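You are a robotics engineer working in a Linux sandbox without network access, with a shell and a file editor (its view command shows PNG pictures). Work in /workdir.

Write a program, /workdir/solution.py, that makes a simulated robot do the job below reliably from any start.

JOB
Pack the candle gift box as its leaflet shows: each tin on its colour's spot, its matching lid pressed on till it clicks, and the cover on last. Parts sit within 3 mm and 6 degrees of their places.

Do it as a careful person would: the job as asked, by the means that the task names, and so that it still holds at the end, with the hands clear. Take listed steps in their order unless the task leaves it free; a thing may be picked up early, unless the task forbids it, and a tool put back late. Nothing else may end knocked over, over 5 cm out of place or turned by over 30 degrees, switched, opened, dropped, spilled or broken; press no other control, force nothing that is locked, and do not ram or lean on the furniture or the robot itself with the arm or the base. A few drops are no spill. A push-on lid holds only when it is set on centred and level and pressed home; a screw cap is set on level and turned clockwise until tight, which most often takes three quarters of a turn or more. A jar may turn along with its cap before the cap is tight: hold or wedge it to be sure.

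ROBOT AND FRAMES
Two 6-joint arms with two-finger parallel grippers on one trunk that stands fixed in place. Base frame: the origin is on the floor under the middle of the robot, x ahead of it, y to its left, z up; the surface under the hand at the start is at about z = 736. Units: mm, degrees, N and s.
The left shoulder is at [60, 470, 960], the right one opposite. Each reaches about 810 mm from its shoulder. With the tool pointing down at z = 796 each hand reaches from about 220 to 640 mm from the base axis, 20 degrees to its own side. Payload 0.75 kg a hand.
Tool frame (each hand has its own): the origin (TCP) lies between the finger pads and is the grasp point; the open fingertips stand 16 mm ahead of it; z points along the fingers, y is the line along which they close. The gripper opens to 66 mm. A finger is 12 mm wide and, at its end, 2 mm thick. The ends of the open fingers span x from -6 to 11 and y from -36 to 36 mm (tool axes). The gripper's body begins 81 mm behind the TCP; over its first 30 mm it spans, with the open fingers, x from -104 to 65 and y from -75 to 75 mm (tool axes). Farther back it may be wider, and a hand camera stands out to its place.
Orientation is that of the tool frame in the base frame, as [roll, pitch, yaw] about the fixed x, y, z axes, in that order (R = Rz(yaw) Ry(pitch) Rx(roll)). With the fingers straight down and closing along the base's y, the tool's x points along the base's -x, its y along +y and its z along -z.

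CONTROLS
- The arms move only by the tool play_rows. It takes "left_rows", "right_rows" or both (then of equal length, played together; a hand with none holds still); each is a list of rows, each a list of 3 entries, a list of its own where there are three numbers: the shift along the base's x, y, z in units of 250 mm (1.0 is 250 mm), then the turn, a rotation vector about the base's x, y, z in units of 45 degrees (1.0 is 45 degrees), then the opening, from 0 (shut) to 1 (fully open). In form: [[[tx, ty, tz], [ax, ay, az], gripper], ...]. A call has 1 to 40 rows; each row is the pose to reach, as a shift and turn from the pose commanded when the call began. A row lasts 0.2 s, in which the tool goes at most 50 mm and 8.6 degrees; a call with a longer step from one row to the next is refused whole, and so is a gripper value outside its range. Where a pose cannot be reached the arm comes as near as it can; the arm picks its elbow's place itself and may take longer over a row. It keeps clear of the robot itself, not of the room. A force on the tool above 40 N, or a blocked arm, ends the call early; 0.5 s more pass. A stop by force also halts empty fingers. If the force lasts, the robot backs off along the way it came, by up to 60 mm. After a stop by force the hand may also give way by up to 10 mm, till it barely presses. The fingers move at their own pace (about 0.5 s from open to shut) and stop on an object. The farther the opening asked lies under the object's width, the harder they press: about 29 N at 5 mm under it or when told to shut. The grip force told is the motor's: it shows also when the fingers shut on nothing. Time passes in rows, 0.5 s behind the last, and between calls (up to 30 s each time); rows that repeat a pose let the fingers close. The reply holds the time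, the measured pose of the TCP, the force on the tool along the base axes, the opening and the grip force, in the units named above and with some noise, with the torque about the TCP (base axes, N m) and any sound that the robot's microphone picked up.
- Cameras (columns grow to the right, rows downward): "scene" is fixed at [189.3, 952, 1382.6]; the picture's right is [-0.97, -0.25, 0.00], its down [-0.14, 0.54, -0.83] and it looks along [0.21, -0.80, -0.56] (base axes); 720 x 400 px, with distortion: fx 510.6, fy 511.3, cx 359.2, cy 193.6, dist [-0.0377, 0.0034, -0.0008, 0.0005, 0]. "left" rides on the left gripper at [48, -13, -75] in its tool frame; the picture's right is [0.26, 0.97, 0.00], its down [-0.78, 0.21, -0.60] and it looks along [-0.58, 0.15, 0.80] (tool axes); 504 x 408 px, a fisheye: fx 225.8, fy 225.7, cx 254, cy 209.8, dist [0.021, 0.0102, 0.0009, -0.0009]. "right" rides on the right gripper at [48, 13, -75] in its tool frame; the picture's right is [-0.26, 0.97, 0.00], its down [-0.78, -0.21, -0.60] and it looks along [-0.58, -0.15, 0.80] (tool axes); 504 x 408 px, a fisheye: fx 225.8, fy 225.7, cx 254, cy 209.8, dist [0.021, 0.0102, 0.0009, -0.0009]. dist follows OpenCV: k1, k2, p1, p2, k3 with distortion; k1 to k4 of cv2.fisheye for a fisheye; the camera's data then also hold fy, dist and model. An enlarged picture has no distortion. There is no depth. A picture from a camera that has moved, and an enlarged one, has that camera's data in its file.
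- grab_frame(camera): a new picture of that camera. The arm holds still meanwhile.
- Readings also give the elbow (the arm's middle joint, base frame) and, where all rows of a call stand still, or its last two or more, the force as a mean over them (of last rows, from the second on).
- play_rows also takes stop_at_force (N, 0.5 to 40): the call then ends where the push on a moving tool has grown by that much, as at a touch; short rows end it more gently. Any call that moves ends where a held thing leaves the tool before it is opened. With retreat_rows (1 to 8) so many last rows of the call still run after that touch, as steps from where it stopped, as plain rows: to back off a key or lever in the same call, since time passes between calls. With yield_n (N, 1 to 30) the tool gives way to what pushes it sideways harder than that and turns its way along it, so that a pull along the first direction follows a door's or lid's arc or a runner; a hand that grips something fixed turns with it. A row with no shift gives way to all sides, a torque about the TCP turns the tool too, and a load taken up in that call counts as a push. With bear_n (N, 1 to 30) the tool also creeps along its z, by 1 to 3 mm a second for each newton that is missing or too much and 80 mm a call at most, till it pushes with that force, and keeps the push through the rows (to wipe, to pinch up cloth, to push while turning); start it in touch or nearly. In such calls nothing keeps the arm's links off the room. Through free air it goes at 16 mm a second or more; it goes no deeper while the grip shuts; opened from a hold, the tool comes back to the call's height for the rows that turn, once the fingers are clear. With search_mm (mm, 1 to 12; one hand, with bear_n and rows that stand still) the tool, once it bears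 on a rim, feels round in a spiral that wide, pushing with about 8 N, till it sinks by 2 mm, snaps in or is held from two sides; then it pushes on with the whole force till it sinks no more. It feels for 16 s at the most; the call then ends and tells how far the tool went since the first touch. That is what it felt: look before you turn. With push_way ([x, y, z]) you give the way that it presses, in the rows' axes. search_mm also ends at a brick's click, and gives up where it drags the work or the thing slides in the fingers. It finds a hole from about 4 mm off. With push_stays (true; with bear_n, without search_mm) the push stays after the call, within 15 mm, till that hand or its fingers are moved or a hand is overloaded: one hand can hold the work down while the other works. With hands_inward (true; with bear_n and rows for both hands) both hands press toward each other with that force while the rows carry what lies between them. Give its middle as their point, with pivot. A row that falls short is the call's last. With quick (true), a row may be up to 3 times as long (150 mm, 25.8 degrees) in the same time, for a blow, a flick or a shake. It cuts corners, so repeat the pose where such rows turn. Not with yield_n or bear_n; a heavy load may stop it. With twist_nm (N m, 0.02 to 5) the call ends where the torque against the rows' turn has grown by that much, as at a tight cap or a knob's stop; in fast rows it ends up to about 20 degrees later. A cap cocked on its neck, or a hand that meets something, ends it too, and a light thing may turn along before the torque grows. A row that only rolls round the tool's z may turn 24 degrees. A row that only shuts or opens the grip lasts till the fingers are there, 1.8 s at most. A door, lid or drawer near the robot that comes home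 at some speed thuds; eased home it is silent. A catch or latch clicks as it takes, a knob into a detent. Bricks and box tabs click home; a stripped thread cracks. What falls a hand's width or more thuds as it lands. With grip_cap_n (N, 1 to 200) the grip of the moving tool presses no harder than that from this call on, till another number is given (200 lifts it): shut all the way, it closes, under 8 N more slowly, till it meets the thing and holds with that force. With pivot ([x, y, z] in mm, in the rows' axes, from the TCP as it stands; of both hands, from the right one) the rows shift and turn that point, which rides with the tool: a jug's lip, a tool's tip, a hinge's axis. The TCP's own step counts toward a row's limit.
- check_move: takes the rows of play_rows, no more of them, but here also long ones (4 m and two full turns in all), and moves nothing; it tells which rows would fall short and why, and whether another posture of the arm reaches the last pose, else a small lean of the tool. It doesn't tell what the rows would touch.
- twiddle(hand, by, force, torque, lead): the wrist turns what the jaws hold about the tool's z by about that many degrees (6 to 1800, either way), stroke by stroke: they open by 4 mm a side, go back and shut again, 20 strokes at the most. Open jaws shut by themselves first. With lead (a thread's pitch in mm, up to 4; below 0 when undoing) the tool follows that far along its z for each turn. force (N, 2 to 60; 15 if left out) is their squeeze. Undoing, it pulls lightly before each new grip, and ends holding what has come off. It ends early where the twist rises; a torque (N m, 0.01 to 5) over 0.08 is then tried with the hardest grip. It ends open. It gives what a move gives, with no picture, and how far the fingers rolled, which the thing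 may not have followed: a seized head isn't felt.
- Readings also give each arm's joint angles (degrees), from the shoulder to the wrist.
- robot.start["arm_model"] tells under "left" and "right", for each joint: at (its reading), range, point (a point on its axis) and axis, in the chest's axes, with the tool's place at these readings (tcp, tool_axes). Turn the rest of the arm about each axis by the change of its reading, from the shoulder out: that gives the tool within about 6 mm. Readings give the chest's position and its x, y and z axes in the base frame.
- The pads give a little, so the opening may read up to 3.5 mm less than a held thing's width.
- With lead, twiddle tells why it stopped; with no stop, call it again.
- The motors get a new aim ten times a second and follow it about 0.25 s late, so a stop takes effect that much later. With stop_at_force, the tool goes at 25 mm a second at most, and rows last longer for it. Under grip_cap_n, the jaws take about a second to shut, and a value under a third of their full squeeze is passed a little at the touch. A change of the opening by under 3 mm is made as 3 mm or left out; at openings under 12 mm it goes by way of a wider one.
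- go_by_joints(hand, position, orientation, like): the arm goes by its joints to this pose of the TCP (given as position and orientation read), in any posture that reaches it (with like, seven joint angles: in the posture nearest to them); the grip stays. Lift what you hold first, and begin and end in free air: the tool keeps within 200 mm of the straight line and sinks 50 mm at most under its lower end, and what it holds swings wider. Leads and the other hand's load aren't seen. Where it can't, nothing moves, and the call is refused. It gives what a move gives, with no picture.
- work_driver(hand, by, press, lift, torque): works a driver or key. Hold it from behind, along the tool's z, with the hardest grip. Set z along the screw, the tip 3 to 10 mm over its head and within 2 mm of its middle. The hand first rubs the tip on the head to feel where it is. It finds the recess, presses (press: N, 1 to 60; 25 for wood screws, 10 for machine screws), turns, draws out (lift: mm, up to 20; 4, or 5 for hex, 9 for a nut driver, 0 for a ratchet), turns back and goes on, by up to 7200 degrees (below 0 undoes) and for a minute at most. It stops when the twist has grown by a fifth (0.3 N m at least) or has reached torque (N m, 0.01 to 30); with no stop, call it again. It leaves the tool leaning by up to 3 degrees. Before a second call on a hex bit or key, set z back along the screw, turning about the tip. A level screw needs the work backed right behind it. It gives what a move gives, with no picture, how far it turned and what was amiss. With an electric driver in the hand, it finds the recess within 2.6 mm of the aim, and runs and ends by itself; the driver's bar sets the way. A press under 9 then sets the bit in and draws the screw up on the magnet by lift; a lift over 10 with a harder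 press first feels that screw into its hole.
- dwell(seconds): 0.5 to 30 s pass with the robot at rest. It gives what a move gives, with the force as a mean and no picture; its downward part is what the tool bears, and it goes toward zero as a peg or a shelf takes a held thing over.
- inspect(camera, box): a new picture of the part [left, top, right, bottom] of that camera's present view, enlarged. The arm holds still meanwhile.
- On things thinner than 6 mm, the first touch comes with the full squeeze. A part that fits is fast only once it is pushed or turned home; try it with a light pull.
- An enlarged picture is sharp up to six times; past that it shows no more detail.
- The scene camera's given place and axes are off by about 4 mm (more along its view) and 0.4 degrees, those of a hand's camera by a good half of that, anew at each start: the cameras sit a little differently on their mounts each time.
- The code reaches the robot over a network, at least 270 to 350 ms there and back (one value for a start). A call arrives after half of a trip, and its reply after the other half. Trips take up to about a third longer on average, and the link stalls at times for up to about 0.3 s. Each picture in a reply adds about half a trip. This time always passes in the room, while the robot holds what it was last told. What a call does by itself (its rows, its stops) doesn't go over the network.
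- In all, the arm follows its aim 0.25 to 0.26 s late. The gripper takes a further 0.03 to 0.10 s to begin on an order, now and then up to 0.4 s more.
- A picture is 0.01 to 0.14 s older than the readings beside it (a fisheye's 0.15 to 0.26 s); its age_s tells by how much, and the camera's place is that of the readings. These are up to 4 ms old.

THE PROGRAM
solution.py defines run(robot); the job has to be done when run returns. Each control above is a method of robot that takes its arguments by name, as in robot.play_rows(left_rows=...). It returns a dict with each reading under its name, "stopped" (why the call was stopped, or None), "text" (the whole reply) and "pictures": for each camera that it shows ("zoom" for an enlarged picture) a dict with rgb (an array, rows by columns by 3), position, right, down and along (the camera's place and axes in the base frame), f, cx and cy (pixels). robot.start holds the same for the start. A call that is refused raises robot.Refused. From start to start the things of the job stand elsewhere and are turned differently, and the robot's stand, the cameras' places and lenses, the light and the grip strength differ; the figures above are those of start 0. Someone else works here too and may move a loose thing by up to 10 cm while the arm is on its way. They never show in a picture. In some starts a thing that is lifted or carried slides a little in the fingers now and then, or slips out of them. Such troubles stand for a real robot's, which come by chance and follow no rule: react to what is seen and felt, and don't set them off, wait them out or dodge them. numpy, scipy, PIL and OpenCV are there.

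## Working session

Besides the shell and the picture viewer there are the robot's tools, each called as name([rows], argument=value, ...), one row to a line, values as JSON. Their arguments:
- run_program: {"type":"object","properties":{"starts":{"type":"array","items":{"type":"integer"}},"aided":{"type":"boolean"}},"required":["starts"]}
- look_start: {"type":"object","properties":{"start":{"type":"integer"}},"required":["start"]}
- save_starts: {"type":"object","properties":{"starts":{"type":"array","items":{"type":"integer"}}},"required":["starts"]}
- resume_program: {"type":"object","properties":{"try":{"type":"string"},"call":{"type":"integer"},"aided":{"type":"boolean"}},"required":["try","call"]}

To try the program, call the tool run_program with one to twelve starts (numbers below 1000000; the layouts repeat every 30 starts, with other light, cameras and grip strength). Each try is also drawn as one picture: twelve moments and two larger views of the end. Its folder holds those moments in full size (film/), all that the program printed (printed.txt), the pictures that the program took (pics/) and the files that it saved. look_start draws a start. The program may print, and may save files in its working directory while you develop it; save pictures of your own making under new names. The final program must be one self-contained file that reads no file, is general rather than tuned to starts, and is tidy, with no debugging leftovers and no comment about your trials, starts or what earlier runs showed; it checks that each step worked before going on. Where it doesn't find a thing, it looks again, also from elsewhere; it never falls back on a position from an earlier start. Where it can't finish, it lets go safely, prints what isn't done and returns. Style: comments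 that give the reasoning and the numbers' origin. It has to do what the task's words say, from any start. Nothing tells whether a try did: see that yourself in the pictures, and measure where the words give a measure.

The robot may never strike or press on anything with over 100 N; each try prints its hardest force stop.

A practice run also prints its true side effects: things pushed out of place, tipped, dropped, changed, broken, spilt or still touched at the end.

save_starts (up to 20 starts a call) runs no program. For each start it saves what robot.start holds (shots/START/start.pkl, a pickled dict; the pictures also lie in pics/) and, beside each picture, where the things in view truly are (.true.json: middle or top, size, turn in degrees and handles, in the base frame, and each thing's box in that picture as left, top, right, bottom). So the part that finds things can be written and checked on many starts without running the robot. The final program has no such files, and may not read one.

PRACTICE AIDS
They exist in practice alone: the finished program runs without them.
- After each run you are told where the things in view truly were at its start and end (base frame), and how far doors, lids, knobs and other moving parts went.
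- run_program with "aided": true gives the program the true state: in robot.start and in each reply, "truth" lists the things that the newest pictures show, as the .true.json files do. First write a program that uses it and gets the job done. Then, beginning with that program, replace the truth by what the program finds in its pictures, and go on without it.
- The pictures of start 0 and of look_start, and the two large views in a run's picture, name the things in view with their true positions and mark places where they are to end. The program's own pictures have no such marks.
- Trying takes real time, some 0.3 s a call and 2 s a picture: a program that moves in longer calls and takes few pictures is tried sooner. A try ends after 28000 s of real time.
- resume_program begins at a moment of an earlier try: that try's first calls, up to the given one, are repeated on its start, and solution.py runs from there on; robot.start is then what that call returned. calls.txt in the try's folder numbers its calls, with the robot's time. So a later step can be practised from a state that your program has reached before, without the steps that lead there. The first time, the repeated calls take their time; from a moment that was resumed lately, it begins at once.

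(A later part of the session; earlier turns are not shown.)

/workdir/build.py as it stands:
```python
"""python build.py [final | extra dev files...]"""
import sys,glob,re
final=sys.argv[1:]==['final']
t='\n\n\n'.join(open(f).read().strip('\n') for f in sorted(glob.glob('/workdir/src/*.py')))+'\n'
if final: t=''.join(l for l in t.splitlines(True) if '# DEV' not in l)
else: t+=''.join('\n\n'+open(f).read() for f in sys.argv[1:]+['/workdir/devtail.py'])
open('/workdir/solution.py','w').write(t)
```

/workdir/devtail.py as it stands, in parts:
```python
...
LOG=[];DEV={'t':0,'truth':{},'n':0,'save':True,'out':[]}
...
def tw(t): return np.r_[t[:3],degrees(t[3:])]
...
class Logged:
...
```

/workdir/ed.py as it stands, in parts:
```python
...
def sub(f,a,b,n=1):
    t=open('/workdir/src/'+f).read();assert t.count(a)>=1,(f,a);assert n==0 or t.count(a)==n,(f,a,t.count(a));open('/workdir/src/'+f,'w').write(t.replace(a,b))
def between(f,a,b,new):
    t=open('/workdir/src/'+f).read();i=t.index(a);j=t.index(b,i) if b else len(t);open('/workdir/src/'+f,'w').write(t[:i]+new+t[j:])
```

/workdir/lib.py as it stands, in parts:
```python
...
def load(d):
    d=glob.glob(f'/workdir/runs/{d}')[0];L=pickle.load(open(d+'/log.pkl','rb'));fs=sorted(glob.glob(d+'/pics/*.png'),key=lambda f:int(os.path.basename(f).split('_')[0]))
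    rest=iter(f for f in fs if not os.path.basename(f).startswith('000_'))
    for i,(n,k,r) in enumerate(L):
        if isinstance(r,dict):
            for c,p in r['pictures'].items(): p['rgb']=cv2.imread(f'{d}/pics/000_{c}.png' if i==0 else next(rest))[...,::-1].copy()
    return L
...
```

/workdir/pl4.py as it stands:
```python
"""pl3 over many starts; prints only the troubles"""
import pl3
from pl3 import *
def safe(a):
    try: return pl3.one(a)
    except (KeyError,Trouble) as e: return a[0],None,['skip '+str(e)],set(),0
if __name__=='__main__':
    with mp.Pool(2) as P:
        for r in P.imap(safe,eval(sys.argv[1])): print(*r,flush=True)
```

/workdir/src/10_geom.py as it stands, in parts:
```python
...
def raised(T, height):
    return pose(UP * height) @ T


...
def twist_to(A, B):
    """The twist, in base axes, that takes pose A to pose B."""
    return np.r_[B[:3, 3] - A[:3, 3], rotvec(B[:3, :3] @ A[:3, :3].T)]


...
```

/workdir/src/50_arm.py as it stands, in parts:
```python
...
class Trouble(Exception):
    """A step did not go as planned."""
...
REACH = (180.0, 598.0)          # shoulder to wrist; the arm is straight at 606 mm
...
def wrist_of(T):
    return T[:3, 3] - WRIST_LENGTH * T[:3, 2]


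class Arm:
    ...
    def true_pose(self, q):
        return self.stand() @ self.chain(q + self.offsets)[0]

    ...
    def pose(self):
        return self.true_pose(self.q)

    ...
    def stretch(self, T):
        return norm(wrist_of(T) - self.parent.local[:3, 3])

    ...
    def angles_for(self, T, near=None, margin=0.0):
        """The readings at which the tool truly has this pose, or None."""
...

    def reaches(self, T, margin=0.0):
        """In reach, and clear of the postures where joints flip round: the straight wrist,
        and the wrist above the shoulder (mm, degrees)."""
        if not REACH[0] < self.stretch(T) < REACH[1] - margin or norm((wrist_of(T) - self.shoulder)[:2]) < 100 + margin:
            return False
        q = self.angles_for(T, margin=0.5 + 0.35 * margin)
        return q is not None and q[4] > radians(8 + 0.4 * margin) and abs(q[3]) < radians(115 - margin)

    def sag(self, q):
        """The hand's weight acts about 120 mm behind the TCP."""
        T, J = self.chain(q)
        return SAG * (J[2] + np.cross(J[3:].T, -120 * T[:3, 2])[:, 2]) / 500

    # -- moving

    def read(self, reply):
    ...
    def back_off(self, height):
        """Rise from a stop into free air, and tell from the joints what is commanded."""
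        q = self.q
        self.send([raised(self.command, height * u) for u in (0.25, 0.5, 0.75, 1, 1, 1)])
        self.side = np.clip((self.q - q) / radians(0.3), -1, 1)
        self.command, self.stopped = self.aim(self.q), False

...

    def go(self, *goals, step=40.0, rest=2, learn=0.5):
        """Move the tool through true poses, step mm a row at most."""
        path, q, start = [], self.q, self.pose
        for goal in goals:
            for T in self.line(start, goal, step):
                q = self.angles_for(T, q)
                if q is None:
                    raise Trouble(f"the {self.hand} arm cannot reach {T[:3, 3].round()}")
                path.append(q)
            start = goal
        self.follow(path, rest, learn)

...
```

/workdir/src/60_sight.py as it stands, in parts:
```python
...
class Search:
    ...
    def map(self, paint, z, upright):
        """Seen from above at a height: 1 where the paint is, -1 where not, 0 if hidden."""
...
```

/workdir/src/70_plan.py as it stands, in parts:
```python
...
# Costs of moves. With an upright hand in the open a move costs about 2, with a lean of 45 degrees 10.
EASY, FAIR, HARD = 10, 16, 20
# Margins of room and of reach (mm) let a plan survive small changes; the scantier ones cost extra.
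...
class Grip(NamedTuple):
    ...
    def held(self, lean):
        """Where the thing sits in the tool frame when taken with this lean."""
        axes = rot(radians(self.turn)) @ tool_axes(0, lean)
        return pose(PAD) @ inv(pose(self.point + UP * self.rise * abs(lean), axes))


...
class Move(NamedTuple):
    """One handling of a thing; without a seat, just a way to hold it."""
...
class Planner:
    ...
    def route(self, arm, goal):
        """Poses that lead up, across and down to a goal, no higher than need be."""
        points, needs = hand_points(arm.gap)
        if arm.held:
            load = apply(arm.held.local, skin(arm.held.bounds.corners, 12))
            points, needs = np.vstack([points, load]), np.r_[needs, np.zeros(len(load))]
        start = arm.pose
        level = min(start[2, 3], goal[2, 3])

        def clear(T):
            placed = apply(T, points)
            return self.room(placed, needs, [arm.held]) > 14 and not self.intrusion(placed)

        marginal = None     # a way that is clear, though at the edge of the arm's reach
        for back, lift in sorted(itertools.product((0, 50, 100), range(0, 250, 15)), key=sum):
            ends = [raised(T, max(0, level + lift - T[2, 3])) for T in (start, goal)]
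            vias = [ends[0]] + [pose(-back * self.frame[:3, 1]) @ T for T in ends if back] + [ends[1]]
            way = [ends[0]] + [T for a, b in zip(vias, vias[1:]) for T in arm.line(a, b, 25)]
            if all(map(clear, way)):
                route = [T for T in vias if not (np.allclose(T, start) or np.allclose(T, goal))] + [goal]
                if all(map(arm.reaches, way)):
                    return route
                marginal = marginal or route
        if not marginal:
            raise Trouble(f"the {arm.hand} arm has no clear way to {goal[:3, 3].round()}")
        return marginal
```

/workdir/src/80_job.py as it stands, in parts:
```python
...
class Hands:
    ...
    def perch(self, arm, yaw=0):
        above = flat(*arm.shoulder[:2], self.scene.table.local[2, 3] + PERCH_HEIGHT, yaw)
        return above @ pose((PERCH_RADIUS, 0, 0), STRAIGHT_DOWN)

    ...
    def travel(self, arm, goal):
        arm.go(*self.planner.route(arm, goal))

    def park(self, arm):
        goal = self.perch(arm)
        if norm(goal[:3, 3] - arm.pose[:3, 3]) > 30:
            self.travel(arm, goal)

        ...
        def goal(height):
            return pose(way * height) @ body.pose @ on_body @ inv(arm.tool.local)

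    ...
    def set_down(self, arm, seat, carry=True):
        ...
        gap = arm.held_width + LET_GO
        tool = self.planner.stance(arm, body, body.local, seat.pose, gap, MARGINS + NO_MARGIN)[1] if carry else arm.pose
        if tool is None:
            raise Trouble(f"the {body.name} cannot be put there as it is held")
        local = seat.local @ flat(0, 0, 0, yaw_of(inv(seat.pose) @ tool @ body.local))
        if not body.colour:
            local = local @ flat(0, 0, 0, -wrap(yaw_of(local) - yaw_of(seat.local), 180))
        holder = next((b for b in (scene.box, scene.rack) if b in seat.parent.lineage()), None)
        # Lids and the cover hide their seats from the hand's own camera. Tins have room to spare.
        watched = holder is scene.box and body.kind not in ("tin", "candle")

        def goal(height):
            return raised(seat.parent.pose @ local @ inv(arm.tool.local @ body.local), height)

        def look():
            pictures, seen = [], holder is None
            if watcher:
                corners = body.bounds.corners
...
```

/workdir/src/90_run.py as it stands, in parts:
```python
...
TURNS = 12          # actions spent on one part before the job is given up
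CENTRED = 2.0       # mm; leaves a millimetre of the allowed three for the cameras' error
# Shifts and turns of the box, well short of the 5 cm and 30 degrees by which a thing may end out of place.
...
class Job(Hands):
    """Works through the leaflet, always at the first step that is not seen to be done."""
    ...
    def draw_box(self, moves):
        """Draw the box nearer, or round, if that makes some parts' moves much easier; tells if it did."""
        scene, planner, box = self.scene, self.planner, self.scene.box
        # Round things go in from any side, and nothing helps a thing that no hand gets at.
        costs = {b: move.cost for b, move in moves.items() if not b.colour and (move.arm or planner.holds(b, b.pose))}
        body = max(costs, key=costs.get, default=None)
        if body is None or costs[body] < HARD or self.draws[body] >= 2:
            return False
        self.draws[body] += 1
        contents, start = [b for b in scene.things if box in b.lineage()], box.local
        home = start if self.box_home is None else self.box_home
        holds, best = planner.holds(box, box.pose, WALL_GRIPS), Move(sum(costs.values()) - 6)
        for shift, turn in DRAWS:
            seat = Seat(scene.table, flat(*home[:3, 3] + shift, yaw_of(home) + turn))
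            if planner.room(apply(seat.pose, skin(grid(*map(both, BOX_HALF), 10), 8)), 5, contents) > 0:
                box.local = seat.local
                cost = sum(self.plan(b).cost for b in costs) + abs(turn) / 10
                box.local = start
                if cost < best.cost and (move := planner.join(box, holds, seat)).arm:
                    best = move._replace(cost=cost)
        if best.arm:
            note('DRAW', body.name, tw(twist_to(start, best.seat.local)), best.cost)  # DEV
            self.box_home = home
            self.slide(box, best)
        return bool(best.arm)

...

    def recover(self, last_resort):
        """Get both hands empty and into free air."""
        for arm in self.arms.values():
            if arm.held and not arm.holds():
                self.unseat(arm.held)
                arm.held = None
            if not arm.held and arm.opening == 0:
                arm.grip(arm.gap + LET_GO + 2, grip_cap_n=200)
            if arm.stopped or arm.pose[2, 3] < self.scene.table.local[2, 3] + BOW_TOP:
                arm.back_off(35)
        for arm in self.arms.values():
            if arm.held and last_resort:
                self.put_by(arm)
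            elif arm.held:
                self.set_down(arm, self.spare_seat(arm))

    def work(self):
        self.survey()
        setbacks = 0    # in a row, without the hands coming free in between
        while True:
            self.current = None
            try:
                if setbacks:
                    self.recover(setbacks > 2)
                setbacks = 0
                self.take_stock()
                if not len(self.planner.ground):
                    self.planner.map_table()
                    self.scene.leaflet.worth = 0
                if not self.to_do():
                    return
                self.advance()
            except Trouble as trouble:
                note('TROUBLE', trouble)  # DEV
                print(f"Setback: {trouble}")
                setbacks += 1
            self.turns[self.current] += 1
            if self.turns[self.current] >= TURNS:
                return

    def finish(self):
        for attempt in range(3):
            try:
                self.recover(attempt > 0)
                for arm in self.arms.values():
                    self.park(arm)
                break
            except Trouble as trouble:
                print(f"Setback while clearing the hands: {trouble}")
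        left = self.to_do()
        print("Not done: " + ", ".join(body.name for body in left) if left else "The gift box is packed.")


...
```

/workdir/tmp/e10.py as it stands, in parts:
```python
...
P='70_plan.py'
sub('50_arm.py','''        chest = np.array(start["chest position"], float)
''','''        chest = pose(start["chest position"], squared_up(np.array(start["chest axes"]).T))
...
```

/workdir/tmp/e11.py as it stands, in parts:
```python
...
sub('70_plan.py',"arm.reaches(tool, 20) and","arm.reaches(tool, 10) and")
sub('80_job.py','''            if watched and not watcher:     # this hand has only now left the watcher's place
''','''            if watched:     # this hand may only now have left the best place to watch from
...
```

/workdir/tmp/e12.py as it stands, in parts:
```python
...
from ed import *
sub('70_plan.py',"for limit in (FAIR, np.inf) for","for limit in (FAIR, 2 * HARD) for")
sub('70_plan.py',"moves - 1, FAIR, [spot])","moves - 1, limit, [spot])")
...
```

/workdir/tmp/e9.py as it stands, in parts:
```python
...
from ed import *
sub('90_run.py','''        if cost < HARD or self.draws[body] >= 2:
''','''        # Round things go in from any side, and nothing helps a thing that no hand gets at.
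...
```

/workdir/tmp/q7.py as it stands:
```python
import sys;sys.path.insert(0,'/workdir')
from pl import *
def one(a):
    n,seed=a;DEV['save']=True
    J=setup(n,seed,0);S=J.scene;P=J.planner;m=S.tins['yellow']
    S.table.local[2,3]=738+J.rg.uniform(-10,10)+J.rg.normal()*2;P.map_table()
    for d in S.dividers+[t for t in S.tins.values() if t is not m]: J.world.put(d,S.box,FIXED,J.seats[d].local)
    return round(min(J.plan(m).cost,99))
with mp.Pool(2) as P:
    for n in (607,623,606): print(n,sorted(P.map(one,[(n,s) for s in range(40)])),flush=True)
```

```bash
cd /workdir && cp old/final_v1.py solution.py; cat > jt.py <<'E'
"""joint readings of a try: jt.py RUN hand from to"""
import pickle,sys,glob,numpy as np
d=glob.glob('runs/'+sys.argv[1])[0];h=sys.argv[2];L=pickle.load(open(d+'/log.pkl','rb'))
for i,(n,k,r) in list(enumerate(L))[int(sys.argv[3]):int(sys.argv[4])]:
    if h+'_rows' in k: print(i,len(k[h+'_rows']),*(np.round(r[h+x]).astype(int).tolist() for x in('_position','_joint angles','_ft_force')),*[l[-95:] for l in r['text'].split('\n') if 'reach' in l])
E
python jt.py 047_start670 right 0 20; echo; python jt.py 047_start220 right 0 40; echo; python jt.py 047_start100 right 0 40; echo; grep -n "TROUBLE\|MOVE\|PLAN\|BLOCKED\|gripped\|TEXT\|REFIT" runs/047_start650/notes.txt | head -16 | cut -c1-230; grep -v '\[\]' tmp/pl4.txt | cut -c1-260 | sed 's/{.*//' | head -20; wc -l tmp/pl4.txt
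```

```text
2 8 [297, -454, 968] [6, -20, 0, 128, -2, 72, 6] [2, 0, 0]
3 17 [420, -342, 870] [35, 17, 0, 112, -37, 60, 118] [-3, -3, 1]
5 13 [500, -68, 881] [53, 53, 0, 45, -33, 79, 91] [-5, -6, 0]
7 26 [165, -523, 1005] [-41, -73, 0, 149, 9, 76, -19] [-1, 2, -2] w 20 (row 20: the arm can't take that pose from this posture; short by 20.0 mm and 3.0 degrees)
9 14 [433, -325, 859] [34, 12, 0, 125, -53, 35, 90] [0, 0, 2]
11 16 [336, -514, 859] [-18, -12, 0, 154, 56, 16, -81] [3, 0, 0]
13 17 [529, -252, 855] [26, 24, 0, 106, 170, -17, -175] [-3, -2, 0] n: row 11 (row 11: joint 6 at its end (1 is at the shoulder); short by 34.0 mm and 4.0 degrees)

2 6 [297, -461, 969] [4, -20, 0, 128, -2, 72, 5] [2, -1, 1]
3 18 [504, -75, 869] [52, 54, 0, 44, -31, 79, 89] [-6, -6, 1]
5 26 [162, -520, 998] [-38, -74, 0, 150, 7, 77, -17] [-2, 1, -2] w 20 (row 20: the arm can't take that pose from this posture; short by 20.0 mm and 3.0 degrees)
7 14 [165, -518, 998] [-27, -74, 0, 150, 1, 76, -6] [-2, 0, -1] row 1 (row 1: the arm can't take that pose from this posture; short by 32.0 mm and 1.0 degrees)
9 14 [172, -582, 1002] [-80, -45, 0, 142, 28, 83, -94] [0, 0, 2]
11 26 [361, -335, 994] [29, -19, 0, 127, -11, 47, 20] [-2, -1, 0]
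13 19 [164, -466, 1114] [-1, -65, 0, 125, 2, 93, -6] [1, 0, 1] row 8 (row 8: the arm can't take that pose from this posture; short by 21.0 mm and 2.0 degrees)
15 27 [162, -464, 1113] [9, -65, 0, 125, -3, 94, 4] [0, -1, -1] row 1 (row 1: the arm can't take that pose from this posture; short by 38.0 mm and 6.0 degrees)
17 21 [26, -525, 1191] [8, -72, 0, 102, -18, 126, 16] [1, 0, -1] can: row 4 (row 4: joint 5 at its end (1 is at the shoulder); short by 13.0 mm and 2.0 degrees)

2 9 [308, -479, 926] [-3, -22, 0, 139, 1, 52, -3] [-2, -1, -2]
5 7 [312, -480, 1005] [-3, -26, 0, 126, 0, 70, -2] [-1, 0, -1]
9 11 [278, -336, 1008] [30, -25, 0, 125, 2, 70, -5] [-2, -1, -2]
12 13 [155, -367, 1007] [108, -46, 0, 146, -38, 97, 115] [0, 0, 1]
14 21 [468, -3, 870] [60, 48, 0, 61, -46, 58, 86] [-3, -6, 0]
16 28 [189, -456, 993] [129, -78, 0, 157, -41, 123, 112] [-1, 3, -4] n: row 21 (row 21: joint 5 at its end (1 is at the shoulder); short by 26.0 mm and 2.0 degrees)
18 16 [361, -177, 846] [58, 16, 0, 132, -100, 31, 131] [2, 0, 2]
20 18 [442, -240, 894] [32, 7, 0, 132, -174, 10, 171] [2, 2, -3] n: row 13 (row 13: joint 4 at its end (1 is at the shoulder); short by 10.0 mm and 1.0 degrees)

18:[25 69s] REFIT 2 [('leaflet', (178, 0.34), (189, 0.67))]
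24:[31 80s] PLAN long divider 12.30 ('left', 34, 'box', array([592.87, 78.84]), 0)
25:[31 80s] MOVE long divider 12.30 box 0
30:[37 100s] gripped long divider 1.30 [-1.71 0.96 0.64 -0.03 0.08 -0.12] [-0.1 1. 3.2]
52:[58 140s] REFIT 2 [('long divider', (192, 0.04), (206, 0.86))]
57:[59 140s] BLOCKED
58:[59 140s] TROUBLE the left arm cannot reach [596. 115. 812.]
59:[63 150s] REFIT 2 [('long divider', (65, 0.13), (58, 0.55))]
62:[65 153s] REFIT 2 [('long divider', (62, 0.19), (39, 0.53))]
69:[68 161s] TROUBLE something is in the left hand's way
70:[72 167s] REFIT 4 [('long divider', (52, 0.13), (42, 0.40))]
73:[72 167s] TROUBLE the rack is not where it was
75:[82 188s] REFIT 2 [('rack', (264, 0.05), (271, 0.65))]
89:[84 199s] REFIT 2 [('box', (81, 0.03), (96, 0.95))]
90:[84 199s] REFIT 2 [('long divider', (132, 0.11), (110, 0.33))]
108:[88 230s] PLAN long divider inf None
46 tmp/pl4.txt
```

```bash
cd /workdir && python jt.py 047_start650 left 30 82; sed -n 31,76p runs/047_start650/notes.txt | cut -c1-210; python jt.py 047_start650 right 30 82
```

```text
32 23 [460, 370, 823] [-2, 29, 0, 104, 40, 60, -121] [-4, 0, 0]
34 5 [463, 370, 798] [-2, 33, 0, 103, 40, 58, -123] [-3, 0, 2]
36 6 [463, 369, 786] [-1, 34, 0, 103, 41, 56, -124] [-1, 1, 1]
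37 3 [464, 368, 785] [-1, 34, 0, 103, 41, 56, -124] [0, 1, 3]
38 7 [464, 368, 808] [-1, 31, 0, 104, 40, 58, -121] [1, 0, -2]
40 15 [588, 122, 833] [25, 62, 0, 37, 31, 72, -76] [-4, 2, 0]
43 7 [588, 123, 818] [24, 64, 0, 35, 31, 73, -76] [-7, 4, 1]
46 6 [589, 124, 810] [24, 65, 0, 35, 31, 72, -76] [1, -1, 1]
47 7 [584, 125, 806] [24, 65, 0, 36, 31, 72, -76] [-4, 2, 2]
48 7 [588, 124, 807] [24, 65, 0, 36, 31, 71, -76] [1, -1, 1]
49 7 [589, 127, 807] [24, 66, 0, 34, 31, 73, -76] [-6, 3, 2]
50 7 [589, 125, 808] [24, 66, 0, 34, 31, 73, -76] [-6, 3, 0]
51 7 [589, 125, 811] [24, 64, 0, 36, 31, 72, -76] [0, 0, 1]
52 7 [587, 124, 806] [24, 66, 0, 34, 31, 73, -76] [-8, 3, 1]
53 7 [588, 122, 807] [24, 65, 0, 35, 31, 72, -76] [3, -2, 1]
54 7 [589, 125, 808] [24, 65, 0, 35, 31, 72, -76] [-6, 2, 2]
55 3 [590, 123, 803] [24, 66, 0, 35, 32, 71, -76] [-6, 4, 3]
56 3 [590, 123, 792] [24, 67, 0, 35, 32, 70, -77] [2, 0, 2]
57 4 [590, 122, 785] [24, 68, 0, 35, 32, 70, -78] [1, 1, 9]
60 6 [582, 125, 790] [24, 67, 0, 35, 31, 72, -76] [2, 0, -2]
61 6 [586, 123, 820] [24, 65, 0, 34, 31, 74, -75] [3, -1, -2]
62 14 [462, 370, 818] [2, 28, 0, 104, 30, 56, -111] [-1, 0, 0]
64 8 [464, 370, 800] [1, 33, 0, 101, 33, 59, -114] [-3, -1, 2]
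66 6 [468, 375, 790] [-1, 36, 0, 99, 35, 61, -117] [-6, -1, 5]
67 7 [468, 376, 790] [-1, 36, 0, 99, 35, 61, -117] [-5, 0, 7]
68 7 [469, 376, 789] [-1, 36, 0, 98, 34, 61, -117] [-4, -2, 7]
69 6 [466, 379, 809] [-1, 33, 0, 98, 33, 64, -115] [1, -1, -3]
70 7 [467, 380, 835] [-1, 30, 0, 98, 32, 67, -113] [0, 0, -3]
71 4 [468, 378, 800] [-1, 34, 0, 98, 33, 63, -115] [1, 1, 2]
73 6 [463, 376, 825] [0, 31, 0, 98, 32, 66, -112] [2, 0, -2]
74 5 [463, 376, 816] [0, 32, 0, 98, 32, 65, -112] [-1, 0, 1]
75 4 [463, 376, 806] [0, 34, 0, 98, 32, 64, -113] [-1, 1, 2]
76 4 [461, 377, 796] [0, 35, 0, 98, 32, 63, -113] [0, 0, 2]
77 4 [461, 375, 793] [0, 35, 0, 98, 32, 63, -113] [-1, 0, 10]
78 4 [462, 375, 793] [0, 35, 0, 98, 32, 63, -114] [-2, 4, 17]
79 3 [460, 375, 784] [0, 36, 0, 98, 32, 62, -114] [0, -1, 1]
80 6 [455, 375, 824] [0, 31, 0, 98, 31, 68, -111] [1, 1, -2]
81 20 [443, 339, 876] [20, 19, 0, 101, -3, 63, 0] [0, 1, -2]
[41 110s]  look right 0.6s jump [ 0.2 0.1 -0.3 -0. 0.1 0. ] err [ 2.7 -6.8] spread 2.6 dz -1.1 missed []
[41 110s]  peer (211, 0.75) (719, 0.96) off [ 2.39 0.25 55.17 1.17 -0.22 -0.09]
[42 110s]  look left 0.4s jump [-0.3 0.1 0.7 0. 0.1 -0. ] err [ 2.8 -6.1] spread 1.7 dz -1.1 missed []
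[42 110s]  own (68, 0.65) (567, 0.91) off [ 2.39 0.09 56.1 1.31 -0.35 -0.14] slid [-0.43 0.3 -0.11 -0.89 -0.11 0.39] 1.30 [-4. 2. 0.]
[44 114s]  look right 0.3s jump [ 0. 0. 0.1 -0. -0. -0. ] err [ 2.9 -6.9] spread 2.8 dz -1.2 missed []
[44 114s]  peer (213, 0.88) (733, 0.95) off [ 1.71 -0.25 40.02 0.41 -0.05 -0.26]
[45 114s]  look left 0.3s jump [ 0. 0.2 0.2 0. -0. -0. ] err [ 3. -6.3] spread 1.7 dz -1.2 missed []
[45 114s]  own (67, 0.61) (577, 0.91) off [ 1.57 0.01 40.25 0.41 -0.13 -0.26] slid [-0.35 0.33 0.14 -0.9 -0.08 0.44] 1.30 [-6.6 3.6 0.9]
[45 114s]  settle 0 [ 0.09 1.5 -8.76 0.14 0.41 0.26]
[46 118s]  settle 1 [-0.93 0.55 -1.13 -0.05 0.49 -0.19]
[47 120s]  settle 2 [ 4.04 -0.42 3.44 -0.27 -0.86 0.27]
[48 122s]  settle 3 [ 0.22 0.53 2.41 0.03 0.06 -0.24]
[49 124s]  settle 4 [-0.61 -2.56 2.36 -0.34 -0.53 -0. ]
[50 126s]  settle 5 [-0.42 -0.32 1.31 -0.04 -0.28 0.02]
[51 129s]  settle 6 [-0.86 -0.89 -2.02 0.04 0.5 -0.1 ]
[52 131s]  settle 7 [ 1.68 0.81 3.66 -0.15 -0.62 0.13]
[53 133s]  settle 8 [-0.11 2.41 1.67 -0.04 0.13 -0.16]
[54 136s]  settle 9 [-0.41 -0.63 0.92 -0.14 -0.19 -0.03]
[55 137s]  down 20.40 short 4.74 [-6.2 4.3 2.8]
[56 138s]  down 11.40 short 2.47 [2. 0. 2.4]
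[57 140s]  down -1.50 short 8.97 [1.2 0.9 9. ]
[58 140s] REFIT 2 [('long divider', (192, 0.04), (206, 0.86))]
[58 140s]  look right 1.2s jump [-0.1 0.5 -0.1 0. 0. 0. ] err [ 2.5 -6.1] spread 2.9 dz -1.2 missed []
[58 140s]  peer (206, 0.86) (663, 0.94) off [ 3.15 2.22 13.76 -0.66 -9.31 0.98]
[59 140s]  look left 0.6s jump [-0. -0.1 -0.1 0. -0. 0. ] err [ 2.1 -6.7] spread 1.9 dz -1.2 missed []
[59 140s]  own (49, 0.67) (459, 0.87) off [ 3.74 2.33 14.19 0.2 -9.47 1.01] slid [-6.44 0.54 -3.14 -0.77 -8.71 -0.16] 1.30 [1.2 0.9 9. ]
[59 140s] BLOCKED
[59 140s] TROUBLE the left arm cannot reach [596. 115. 812.]
[63 150s] REFIT 2 [('long divider', (65, 0.13), (58, 0.55))]
[63 150s]  look left 1.7s jump [ 0.5 0.1 -0.4 -0.1 -0.1 -0. ] err [ 3.6 -7.2] spread 2.3 dz -1.1 missed []
[63 150s]  own (58, 0.55) (170, 0.64) off [ 0.89 -2.89 34.36 3.18 3. 1.15] slid [-2.53 -3.07 0.79 -2.48 3.45 0.13] 1.30 [-0.7 -0.4 0.4]
[65 153s] REFIT 2 [('long divider', (62, 0.19), (39, 0.53))]
[65 153s]  look left 1.1s jump [ 0.1 -0.2 -0.1 0. 0. -0. ] err [ 3.6 -8.9] spread 3.5 dz -1.1 missed []
[65 153s]  own (39, 0.53) (168, 0.89) off [ 6.46 -2.11 23.14 1.27 2.16 -0.01] slid [-7.27 -2.16 -2.15 -3.77 5.88 0.67] 1.30 [-3.2 -0.8 1.5]
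[65 153s]  settle 0 [ 2.95 7.37 -13.97 -2.11 1.35 0.01]
[66 156s]  settle 1 [-0.55 1.32 -3.48 0.34 0.13 0.11]
[67 159s]  settle 2 [-1.45 0.6 -3.09 0.25 0.21 -0.05]
[68 161s]  settle 3 [-2.14 0.3 -2.6 0.15 0.3 0. ]
[68 161s] TROUBLE something is in the left hand's way
[72 167s] REFIT 4 [('long divider', (52, 0.13), (42, 0.40))]
[72 167s]  look left 3.5s jump [-0.2 0.1 0.5 -0. 0.1 0. ] err [ 4. -9.6] spread 3.8 dz -1.1 missed [('rack', 200, 0.01), ('first short divider', 38, 0.0), ('second short divider', 49, 0.01)]
[72 167s]  own (42, 0.40) (200, 0.00) off [ 0.84 1.86 26.67 3.72 1.57 -0.42] slid [-2.34 1.44 -0.58 -3.58 1.25 2.36] 1.30 [1.4 0.6 2. ]
[72 167s] TROUBLE the rack is not where it was
[80 183s] FIND long divider [464.04 325.1 782.81]
[82 188s] REFIT 2 [('rack', (264, 0.05), (271, 0.65))]
[82 188s]  look left 1.8s jump [ 1. 0.3 -0. -0. 0. 0.1] err [ 4. -5.3] spread 2.1 dz -1.1 missed [('long divider', 120, 0.16)]
30 11 [566, -297, 871] [8, 38, 0, 74, 32, 66, -94] [-5, -2, 0]
39 13 [414, -94, 900] [47, 17, 0, 110, -2, 12, 3] [2, 2, -1]
```

View /workdir/runs/047_start650/film.png

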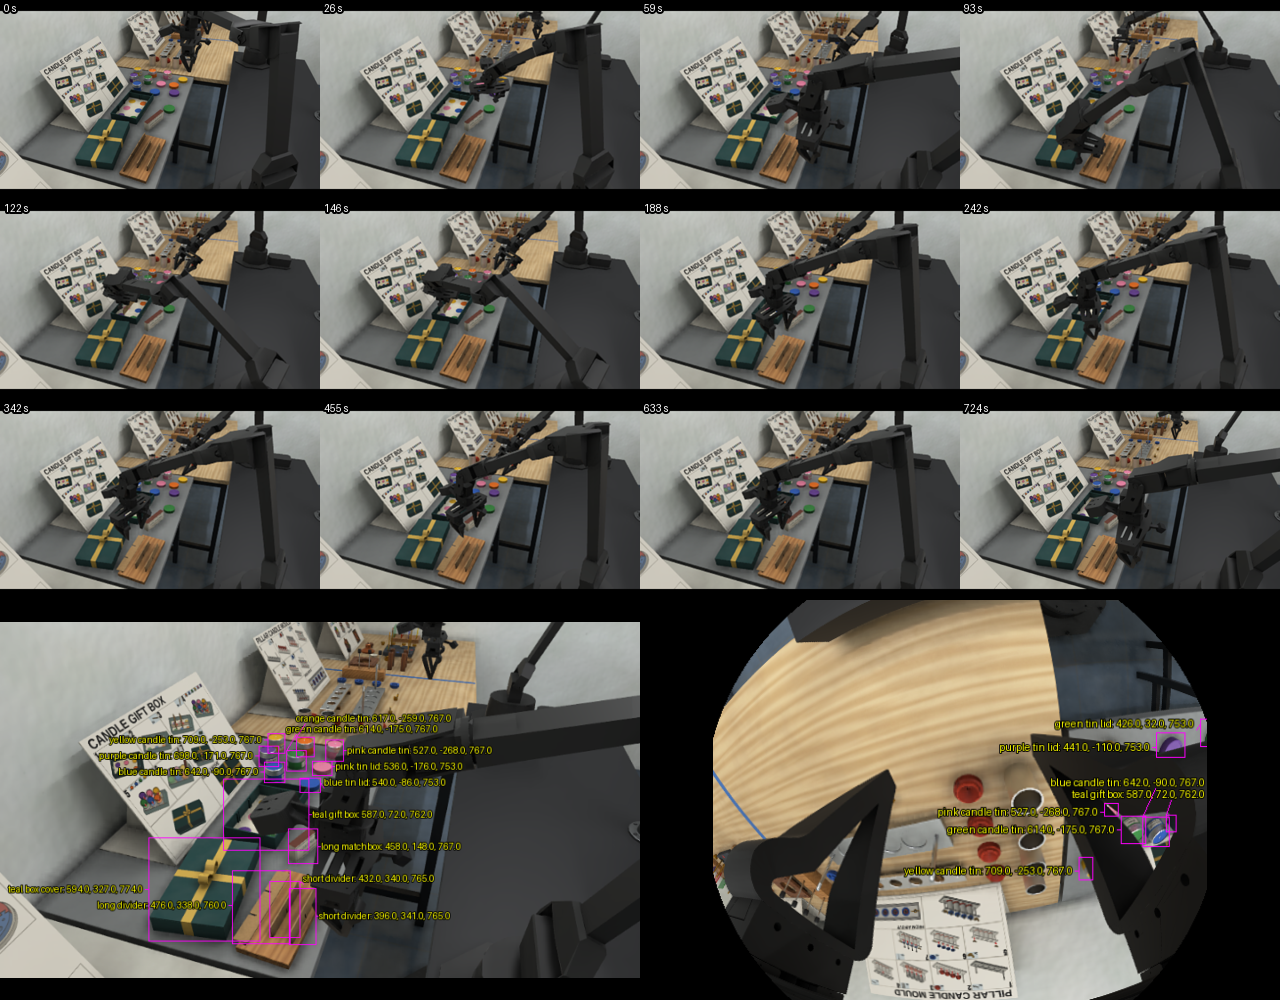

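```bash
cd /workdir && python - <<'E'
import pickle
L=pickle.load(open('runs/047_start650/log.pkl','rb'))
for i in (44,45,58,59,63,65,72,82):
    print(i,[(t['name'][:8],t['centre'],t['yaw'],t['tilt']) for t in L[i][2].get('truth') or [] if t['name'] in('long divider','teal gift box','divider rack')])
E
grep -h "PLAN .*divider" runs/03[2-9]*/notes.txt runs/04*/notes.txt runs/022*/notes.txt | sed -E 's/.*divider ([0-9]+|inf).*/\1/' | sort -n | uniq -c | awk '{printf "%s:%s ",$2,$1}'; echo; sed -n 98,215p src/65_scene.py; cat tmp/q7.txt;  wc -l tmp/pl4.txt; grep -v '\[\]' tmp/pl4.txt | cut -c1-260 | sed 's/{.*//' | head
```

```text
44 [('teal gif', [590.0, 72.0, 762.0], -90.0, 0), ('long div', [590.0, 84.0, 803.0], -91.0, 0)]
45 [('teal gif', [590.0, 72.0, 762.0], -90.0, 0), ('long div', [590.0, 84.0, 803.0], -91.0, 0)]
58 [('teal gif', [592.0, 70.0, 762.0], -91.0, 0), ('long div', [594.0, 82.0, 776.0], -90.0, 9)]
59 [('teal gif', [592.0, 70.0, 762.0], -91.0, 0), ('long div', [594.0, 82.0, 776.0], -90.0, 9)]
63 [('teal gif', [587.0, 72.0, 762.0], -90.0, 0), ('long div', [464.0, 336.0, 799.0], -91.0, 1)]
65 [('teal gif', [587.0, 72.0, 762.0], -90.0, 0), ('long div', [465.0, 334.0, 782.0], -93.0, 5)]
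72 [('teal gif', [587.0, 72.0, 762.0], -90.0, 0), ('long div', [468.0, 341.0, 783.0], -93.0, 6)]
82 [('teal gif', [587.0, 72.0, 762.0], -90.0, 0), ('long div', [476.0, 338.0, 760.0], -92.0, 90)]
0:3 inf:25 1:32 2:39 4:2 5:2 6:2 8:1 12:1 13:1 15:1 24:1 
    def peer(self, arm, points):
        """The same with an enlarged picture of some points far off; nothing is searched for."""
        wide = Picture(arm, self.robot.start["pictures"][arm.hand])
        pixels = wide.project(apply(inv(arm.lens.pose), points))
        half = np.clip(np.ptp(pixels, axis=0).max() / 2 + 12, 55, 150)
        middle = np.clip((pixels.min(0) + pixels.max(0)) / 2, half, np.array(wide.rgb.shape[1::-1]) - half)
        box = [int(v) for v in np.r_[middle - half, middle + half]]
        picture = self.take(arm, self.robot.inspect(camera=arm.hand, box=box)["pictures"]["zoom"])
        return self.digest(picture, search=False)

    def calibrate(self):
        """Fit the arms' errors and the layout to all pictures so far, afresh."""
        world = self.world
        start = world.shifted * (np.diag(self.prior) > 0)
        world.cov, world.slop, self.drift = self.prior.copy(), SLOP, DRIFT
        for body in self.things:
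            if body.known and body.parent is self.table:
                world.loosen(body, 20 * body.play)
        self.report = world.observe(self.album, (8, 5, 3, 2, 1.5), start)
        self.album = None

    def digest(self, picture, search=True):
        world = self.world
        if self.album is not None:
            self.album.append(picture)
            world.loosen(picture.arm.lens, spread(1, 1, 1, 0, 0, 0))
        for body in self.things:
            if body.known and body.parent in (self.table, self.box) and body.kind != "divider":
                world.loosen(body, self.drift * (body.play > 0))
        before = world.snapshot()
        self.report = world.observe([picture])
        # What carries other things comes first: they may only have moved along with it.
        for rank in (True, False):
            nudged = [b for b in self.things if self.missed(b) and b.play.any()
                      and (b in (self.box, self.rack)) == rank and not self.missed(b.parent)]
            if nudged:
                before = self.refit(picture, nudged, before, 2)
        slid = [arm.held for arm in self.arms.values() if self.missed(arm.held)]
        before = self.refit(picture, slid, before, 4)
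        if search:
            wanted = [b for b in self.things if b.kind != "divider" and b.parent is self.table
                      and not self.seen(b) and (b.astray or self.missed(b) or not b.known)]
            # Big things first: they steady the estimate, and they hide the spots and the
            # drawings that could be taken for tins or lids.
            places = {}
            for group in ([b for b in wanted if not b.colour], [b for b in wanted if b.colour]):
                if group:
                    self.seek(picture, group, places, before)
            for body in self.things:
                body.astray = self.missed(body) or body.astray and not self.seen(body)
        picture.camera = picture.arm.lens.pose
        return picture

    def refit(self, picture, group, before, freedom):
        """Fit again with these bodies free to have shifted; keep that for those it helps."""
        world, now = self.world, self.world.snapshot()
        while group:
            world.restore(before)
            for body in group:
                world.loosen(body, freedom * body.play)
            loose = world.snapshot()
            report = world.observe([picture], (12 * freedom, 8, 3, 2))
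            helped = [b for b in group if borne_out(b, report) and report[b][1] > self.report[b][1] + 0.2]
            if helped == group:
                note('REFIT', freedom, [(b.name, self.report[b], report[b]) for b in group])  # DEV
                self.report = report
                return loose
            group = helped
        world.restore(now)
        return before

    def gauge(self, body, pictures):
        """Where on its parent pictures put a body that is left free, or None if nowhere."""
        now = self.world.snapshot()
        self.world.loosen(body, anyhow(body))
        report = self.world.observe(pictures, (20, 8, 3, 2))
        local = body.local
        self.world.restore(now)
        note('  gauge', report.get(body), tw(twist_to(np.eye(4), inv(body.local) @ local)))  # DEV
        return local if borne_out(body, report) else None

    def seek(self, picture, group, places, before):
        """Search for these bodies, and fit the picture again with those that prove true."""
        world, lens = self.world, picture.arm.lens
        old = {body: self.report[body][1] if self.missed(body) else 0 for body in group}
        now, middle = world.snapshot(), (self.box if self.box.known else lens).pose[:3, 3]
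        for body in group:
            body.known = False
        picture.camera = lens.pose
        search = Search(world, picture, middle)
        fresh = {body: search.find(body, [b for b in self.things if b.colour == body.colour and b is not body])
                 for body in group}
        fresh = {body: inv(lens.pose) @ self.table.pose @ local
                 for body, local in fresh.items() if local is not None and self.has_room(body, local)}
        world.restore(now)
        while fresh:
            world.restore(before)
            for body, in_view in {**places, **fresh}.items():
                self.introduce(body, lens.pose, in_view)
            report = world.observe([picture])
            false = [b for b in fresh if not borne_out(b, report) or report[b][1] < old[b] + 0.1]
            if not false:
                self.report = report
                places.update(fresh)
                note('FOUND', [(b.name, report[b]) for b in fresh])  # DEV
                return
            for body in false:
                del fresh[body]
        world.restore(now)

    def seek_fallen(self, body, pictures, hints, least):
        """Search for a body that may lie any way up, or on others; gives a pose or None.

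        The hints and its paints propose poses, and the share of its edges that are found decides.
        """
        world, now = self.world, self.world.snapshot()

        def proposals():
46 tmp/pl4.txtcat: tmp/q7.txt: No such file or directory
```

```bash
cd /workdir && pkill -f pl4.py; pkill -f q7.py; sleep 1; pkill -f q7.py; python - <<'E'
from ed import *
between('50_arm.py','    def reaches(','    def sag(','''    def reaches(self, T, margin=0.0):
        """In reach, and clear of the postures in which joints flip round: the wrist above
        the shoulder, and the straight wrist (mm, degrees)."""
        radius = norm((wrist_of(T) - self.shoulder)[:2])
        if not REACH[0] < self.stretch(T) < REACH[1] - margin or radius < 150 + margin:
            return False
        q = self.angles_for(T, margin=0.5 + 0.35 * margin)
        return q is not None and q[4] > radians(8 + 0.4 * margin) and abs(q[3]) < radians(115 - margin)

    def is_contorted(self):
        """Whether the arm has got into one of those postures after all, or through it."""
        return self.q[1] < -radians(65) or self.q[4] < -radians(3) or abs(self.q[3]) > radians(140)

''')
sub('50_arm.py','''    def go(self, *goals''','''    def across(self, start, goal):
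        """Goals that lead from one pose to another: straight, if that stays well in reach,
        or else along the arc on which all joints turn evenly, which flips none of them."""
        line = self.line(start, goal, 25)
        if all(map(self.reaches, [start] + line)):
            return [goal]
        first, last = self.angles_for(start), self.angles_for(goal)
        if first is None or last is None or min(first[4], last[4]) < radians(4):
            return []
        steps = max(len(line), int(degrees(np.abs(last - first).max()) / 8))
        return [self.true_pose(q) for q in np.linspace(first, last, steps + 1)[1:-1]] + [goal]

    def unwind(self, goal):
        """Rise, and go by the joints to a pose in free air, into the usual posture."""
        self.back_off(70)
        q = self.angles_for(goal)
        aim = self.aim(q)
        try:
            self.read(self.robot.go_by_joints(
                hand=self.hand, position=aim[:3, 3].tolist(), like=np.insert(degrees(q), 2, 0).tolist(),
                orientation=Rotation.from_matrix(aim[:3, :3]).as_euler("xyz", degrees=True).tolist()))
        except self.robot.Refused as refusal:
            raise Trouble(f"a move was refused: {refusal}") from None
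        self.command = self.aim(self.q)
        self.back_off(20)

    def go(self, *goals''')
between('70_plan.py','        marginal = None ',None,'''        for back, lift in sorted(itertools.product((0, 50, 100), range(0, 250, 15)), key=sum):
            ends = [raised(T, max(0, level + lift - T[2, 3])) for T in (start, goal)]
            vias = [ends[0]] + [pose(-back * self.frame[:3, 1]) @ T for T in ends if back] + [ends[1]]
            if all(map(clear, vias)) and all(legs := [arm.across(a, b) for a, b in zip(vias, vias[1:])]):
                vias = sum(legs, ends[:1])
                if all(clear(T) for a, b in zip(vias, vias[1:]) for T in arm.line(a, b, 25)):
                    return [T for T in vias if not (np.allclose(T, start) or np.allclose(T, goal))] + [goal]
        raise Trouble(f"the {arm.hand} arm has no clear way to {goal[:3, 3].round()}")
''')
sub('80_job.py','''        arm.go(*self.planner.route(arm, goal))
''','''        if arm.is_contorted():
            arm.unwind(self.perch(arm))
        arm.go(*self.planner.route(arm, goal))
''')
sub('80_job.py','''        # Lids and the cover hide their seats from the hand's own camera. Tins have room to spare.
        watched = holder is scene.box and body.kind not in ("tin", "candle")''','''        # The hand's own camera sees a divider edge on, and lids and the cover hide their seats from it.
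        watched = holder is not None and body.kind not in ("tin", "candle")''')
sub('70_plan.py','EASY, FAIR, HARD = 10, 16, 20','STEADY, EASY, FAIR, HARD = 7, 10, 16, 20')
sub('90_run.py','''        if body is None or costs[body] < HARD or self.draws[body] >= 2:''','''        # Dividers have the least clearance, so they need the steadiest arm.
        if body is None or costs[body] < (STEADY if body.kind == "divider" else HARD) or self.draws[body] >= 2:''')
sub('90_run.py','Move(sum(costs.values()) - 6)','Move(sum(costs.values()) - 4)')
sub('90_run.py','''    def recover(self, last_resort):
        """Get both hands empty and into free air."""''','''    def recover(self, failures):
        """Get both hands empty and into free air, after so many vain tries at that."""''')
sub('90_run.py','''            if arm.held and last_resort:
''','''            # A divider that is let go anywhere but in a slot falls flat, and cannot be picked up again.
            if arm.held and failures >= (LAST_TRY if arm.held.kind == "divider" else 2):
''')
sub('90_run.py','self.recover(setbacks > 2)','self.recover(setbacks - 1)')
sub('90_run.py','self.recover(attempt > 0)','self.recover(attempt * LAST_TRY)')
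sub('90_run.py','''CENTRED = 2.0 ''','''LAST_TRY = 5        # at putting a held thing aside properly, before it is just let down
CENTRED = 2.0 ''')
E
timeout 570 python pl4.py '[(n,n,3) for n in [70,130,220,670,650,710,72,109,17,137,121,601,628,659,607,623]]' | cut -c1-330 | sed 's/np.float64//g;s/\.0//g'
```

```text
70 [7, 7] [] {(450, 160), (310, 140), (370, 150), (250, 130)} 47
130 [7, 7] [] {(450, 160), (310, 140), (370, 150), (250, 130)} 47
220 [7, 7] [] {(450, 160), (310, 140), (370, 150), (250, 130)} 47
670 [7, 7] [] {(450, 160), (310, 140), (370, 150), (250, 130)} 47
650 [7, 7] [] {(370, 220), (310, 210), (250, 160), (250, 130), (250, 210), (250, 200)} 42
710 [7, 7] [] {(370, 220), (310, 210), (450, 190), (250, 160), (250, 130), (250, 210), (250, 200)} 42
72 [7, 7] [] {(370, 220), (250, 210), (250, 200), (310, 210)} 72
109 [7, 7] [] {'purple lid', 'pink lid', (640, 200), 'green lid', 'second short divider'} 31
17 [7, 7] [] {(370, 220), (250, 210), (450, 240)} 72
137 [7, 7] [] {(370, 220), (250, 210), (450, 190), (250, 160)} 72
121 [7, 7] [] {(370, 220), (310, 210), (250, 160), (450, 240), (250, 210)} 87
601 [7, 7] [] {(370, 220), (310, 210), (450, 190), (250, 160), (450, 240), (250, 210)} 87
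628 [7, 7] [] {(370, 220), (250, 210), (250, 160), (450, 240)} 27
659 [7, 7] [] {(370, 220), (310, 210), (250, 160), (450, 240), (250, 130), (250, 210), (250, 200)} 42
607 [7, 7] [] {(370, 220), (250, 160), (450, 240), (250, 130), (250, 210)} 57
623 [7, 7] [] {(310, 210), (250, 160), (450, 240), (250, 130), (250, 210)} 42
```

```bash
cd /workdir && cat > exp_unwind.py <<'E'
def run(robot):
    s0=pickle.load(open('/workdir/shots/670/start.pkl','rb'))
    R=Logged(robot);R.start={**s0,**{k:v for k,v in robot.start.items() if k!='pictures'}}
    J=Job(R);a=J.arms['right'];a.command=a.aim(a.q)
    print(a.pose[:3,3],degrees(a.q),a.is_contorted())
    J.park(a)
    for n,k,r in LOG[1:]: print(n,r['right_position'],r['right_joint angles'],r['stopped'])
    print(tw(twist_to(a.pose,J.perch(a))),a.is_contorted())
    a.go(raised(J.perch(a,20),-20));print(tw(twist_to(a.pose,raised(J.perch(a,20),-20))))
E
python build.py exp_unwind.py
```

```text
(no output)
```

resume_program(try="047_start670", call=14, aided=true)

```text
start 670: the program ran to its end; ended at 71 s after 5 calls; force stops 0; side effects: none; picture: runs/048_start670/film.png
truly, at the start (base frame, mm): teal gift box middle [563.0, -393.0, 762.0], turned -130.0 degrees; long divider middle [659.0, -158.0, 765.0], turned -127.0 degrees; short divider middle [630.0, -136.0, 765.0], turned -127.0 degrees; short divider middle [601.0, -115.0, 765.0], turned -127.0 degrees; purple candle tin middle [475.0, -697.0, 767.0], turned -156.0 degrees; pink candle tin middle [278.0, -625.0, 767.0], turned -155.0 degrees; yellow candle tin middle [403.0, -745.0, 767.0], turned -145.0 degrees; green candle tin middle [394.0, -610.0, 767.0], turned -134.0 degrees; blue candle tin middle [477.0, -579.0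, 767.0], turned -95.0 degrees; orange candle tin middle [341.0, -681.0, 767.0], turned -87.0 degrees; long matchbox middle [473.0, -257.0, 767.0], turned -143.0 degrees; teal box cover middle [750.0, -245.0, 774.0], turned -132.0 degrees; purple tin lid middle [333.0, -456.0, 753.0], turned -131.0 degrees; pink tin lid middle [336.0, -568.0, 753.0], turned -131.0 degrees; yellow tin lid middle [215.0, -573.0, 753.0], turned -129.0 degrees; green tin lid middle [413.0, -374.0, 753.0], turned -155.0 degrees
truly, at the end (base frame, mm): teal gift box middle [563.0, -393.0, 762.0], turned -130.0 degrees; long divider middle [659.0, -158.0, 765.0], turned -127.0 degrees; short divider middle [630.0, -136.0, 765.0], turned -127.0 degrees; short divider middle [601.0, -115.0, 765.0], turned -127.0 degrees; purple candle tin middle [475.0, -697.0, 767.0], turned -156.0 degrees; pink candle tin middle [278.0, -625.0, 767.0], turned -155.0 degrees; yellow candle tin middle [403.0, -745.0, 767.0], turned -145.0 degrees; green candle tin middle [394.0, -610.0, 767.0], turned -134.0 degrees; blue candle tin middle [477.0, -579.0, 767.0], turned -95.0 degrees; orange candle tin middle [341.0, -681.0, 767.0], turned -87.0 degrees; long matchbox middle [473.0, -257.0, 767.0], turned -143.0 degrees; teal box cover middle [750.0, -245.0, 774.0], turned -132.0 degrees; purple tin lid middle [333.0, -456.0, 753.0], turned -131.0 degrees; pink tin lid middle [336.0, -568.0, 753.0], turned -131.0 degrees; yellow tin lid middle [215.0, -573.0, 753.0], turned -129.0 degrees; green tin lid middle [413.0, -374.0, 753.0], turned -155.0 degrees
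[ 528.6 -251.2  854.7] [  26.12   23.56  105.85  170.37  -17.13 -175.34] True
start [528.6, -251.2, 854.7] [26.1, 23.6, 0.0, 105.9, 170.1, -17.1, -175.1] None
play_rows [526.9, -251.6, 902.4] [26.6, 18.4, 0.0, 102.7, 171.3, -26.5, -175.0] None
play_rows [526.9, -251.6, 902.4] [26.6, 18.4, 0.0, 102.7, 171.3, -26.5, -175.0] None
go_by_joints [299.3, -467.1, 963.0] [0.5, -20.4, 0.0, 129.6, 0.2, 69.3, -0.3] None
go_by_joints [299.3, -467.1, 963.0] [0.5, -20.4, 0.0, 129.6, 0.2, 69.3, -0.3] None
play_rows [294.7, -467.3, 979.0] [0.5, -21.7, 0.0, 127.6, 0.2, 73.6, -0.1] None
play_rows [294.7, -467.3, 979.0] [0.5, -21.7, 0.0, 127.6, 0.2, 73.6, -0.1] None
play_rows [295.2, -471.3, 954.8] [0.0, -19.0, 0.0, 130.3, -0.3, 69.6, 0.2] None
play_rows [295.2, -471.3, 954.8] [0.0, -19.0, 0.0, 130.3, -0.3, 69.6, 0.2] None
[-0.2  1.4  3.2  0.3 -0.8  0.2] False
[-2.17  1.47  1.7   0.23 -0.34  0.2 ]
TRUE 13 [('pink tin', (387.4, 0)), ('purple tin', (376.4, 0)), ('yellow lid', (364.5, 0))] tilt 0
{'BLOCKED': 0, 'CENTRE': 0, 'FIND': 0, 'REFIT': 0, 'DRAW': 0}
```

```bash
cd /workdir; python build.py
```

```text
(no output)
```

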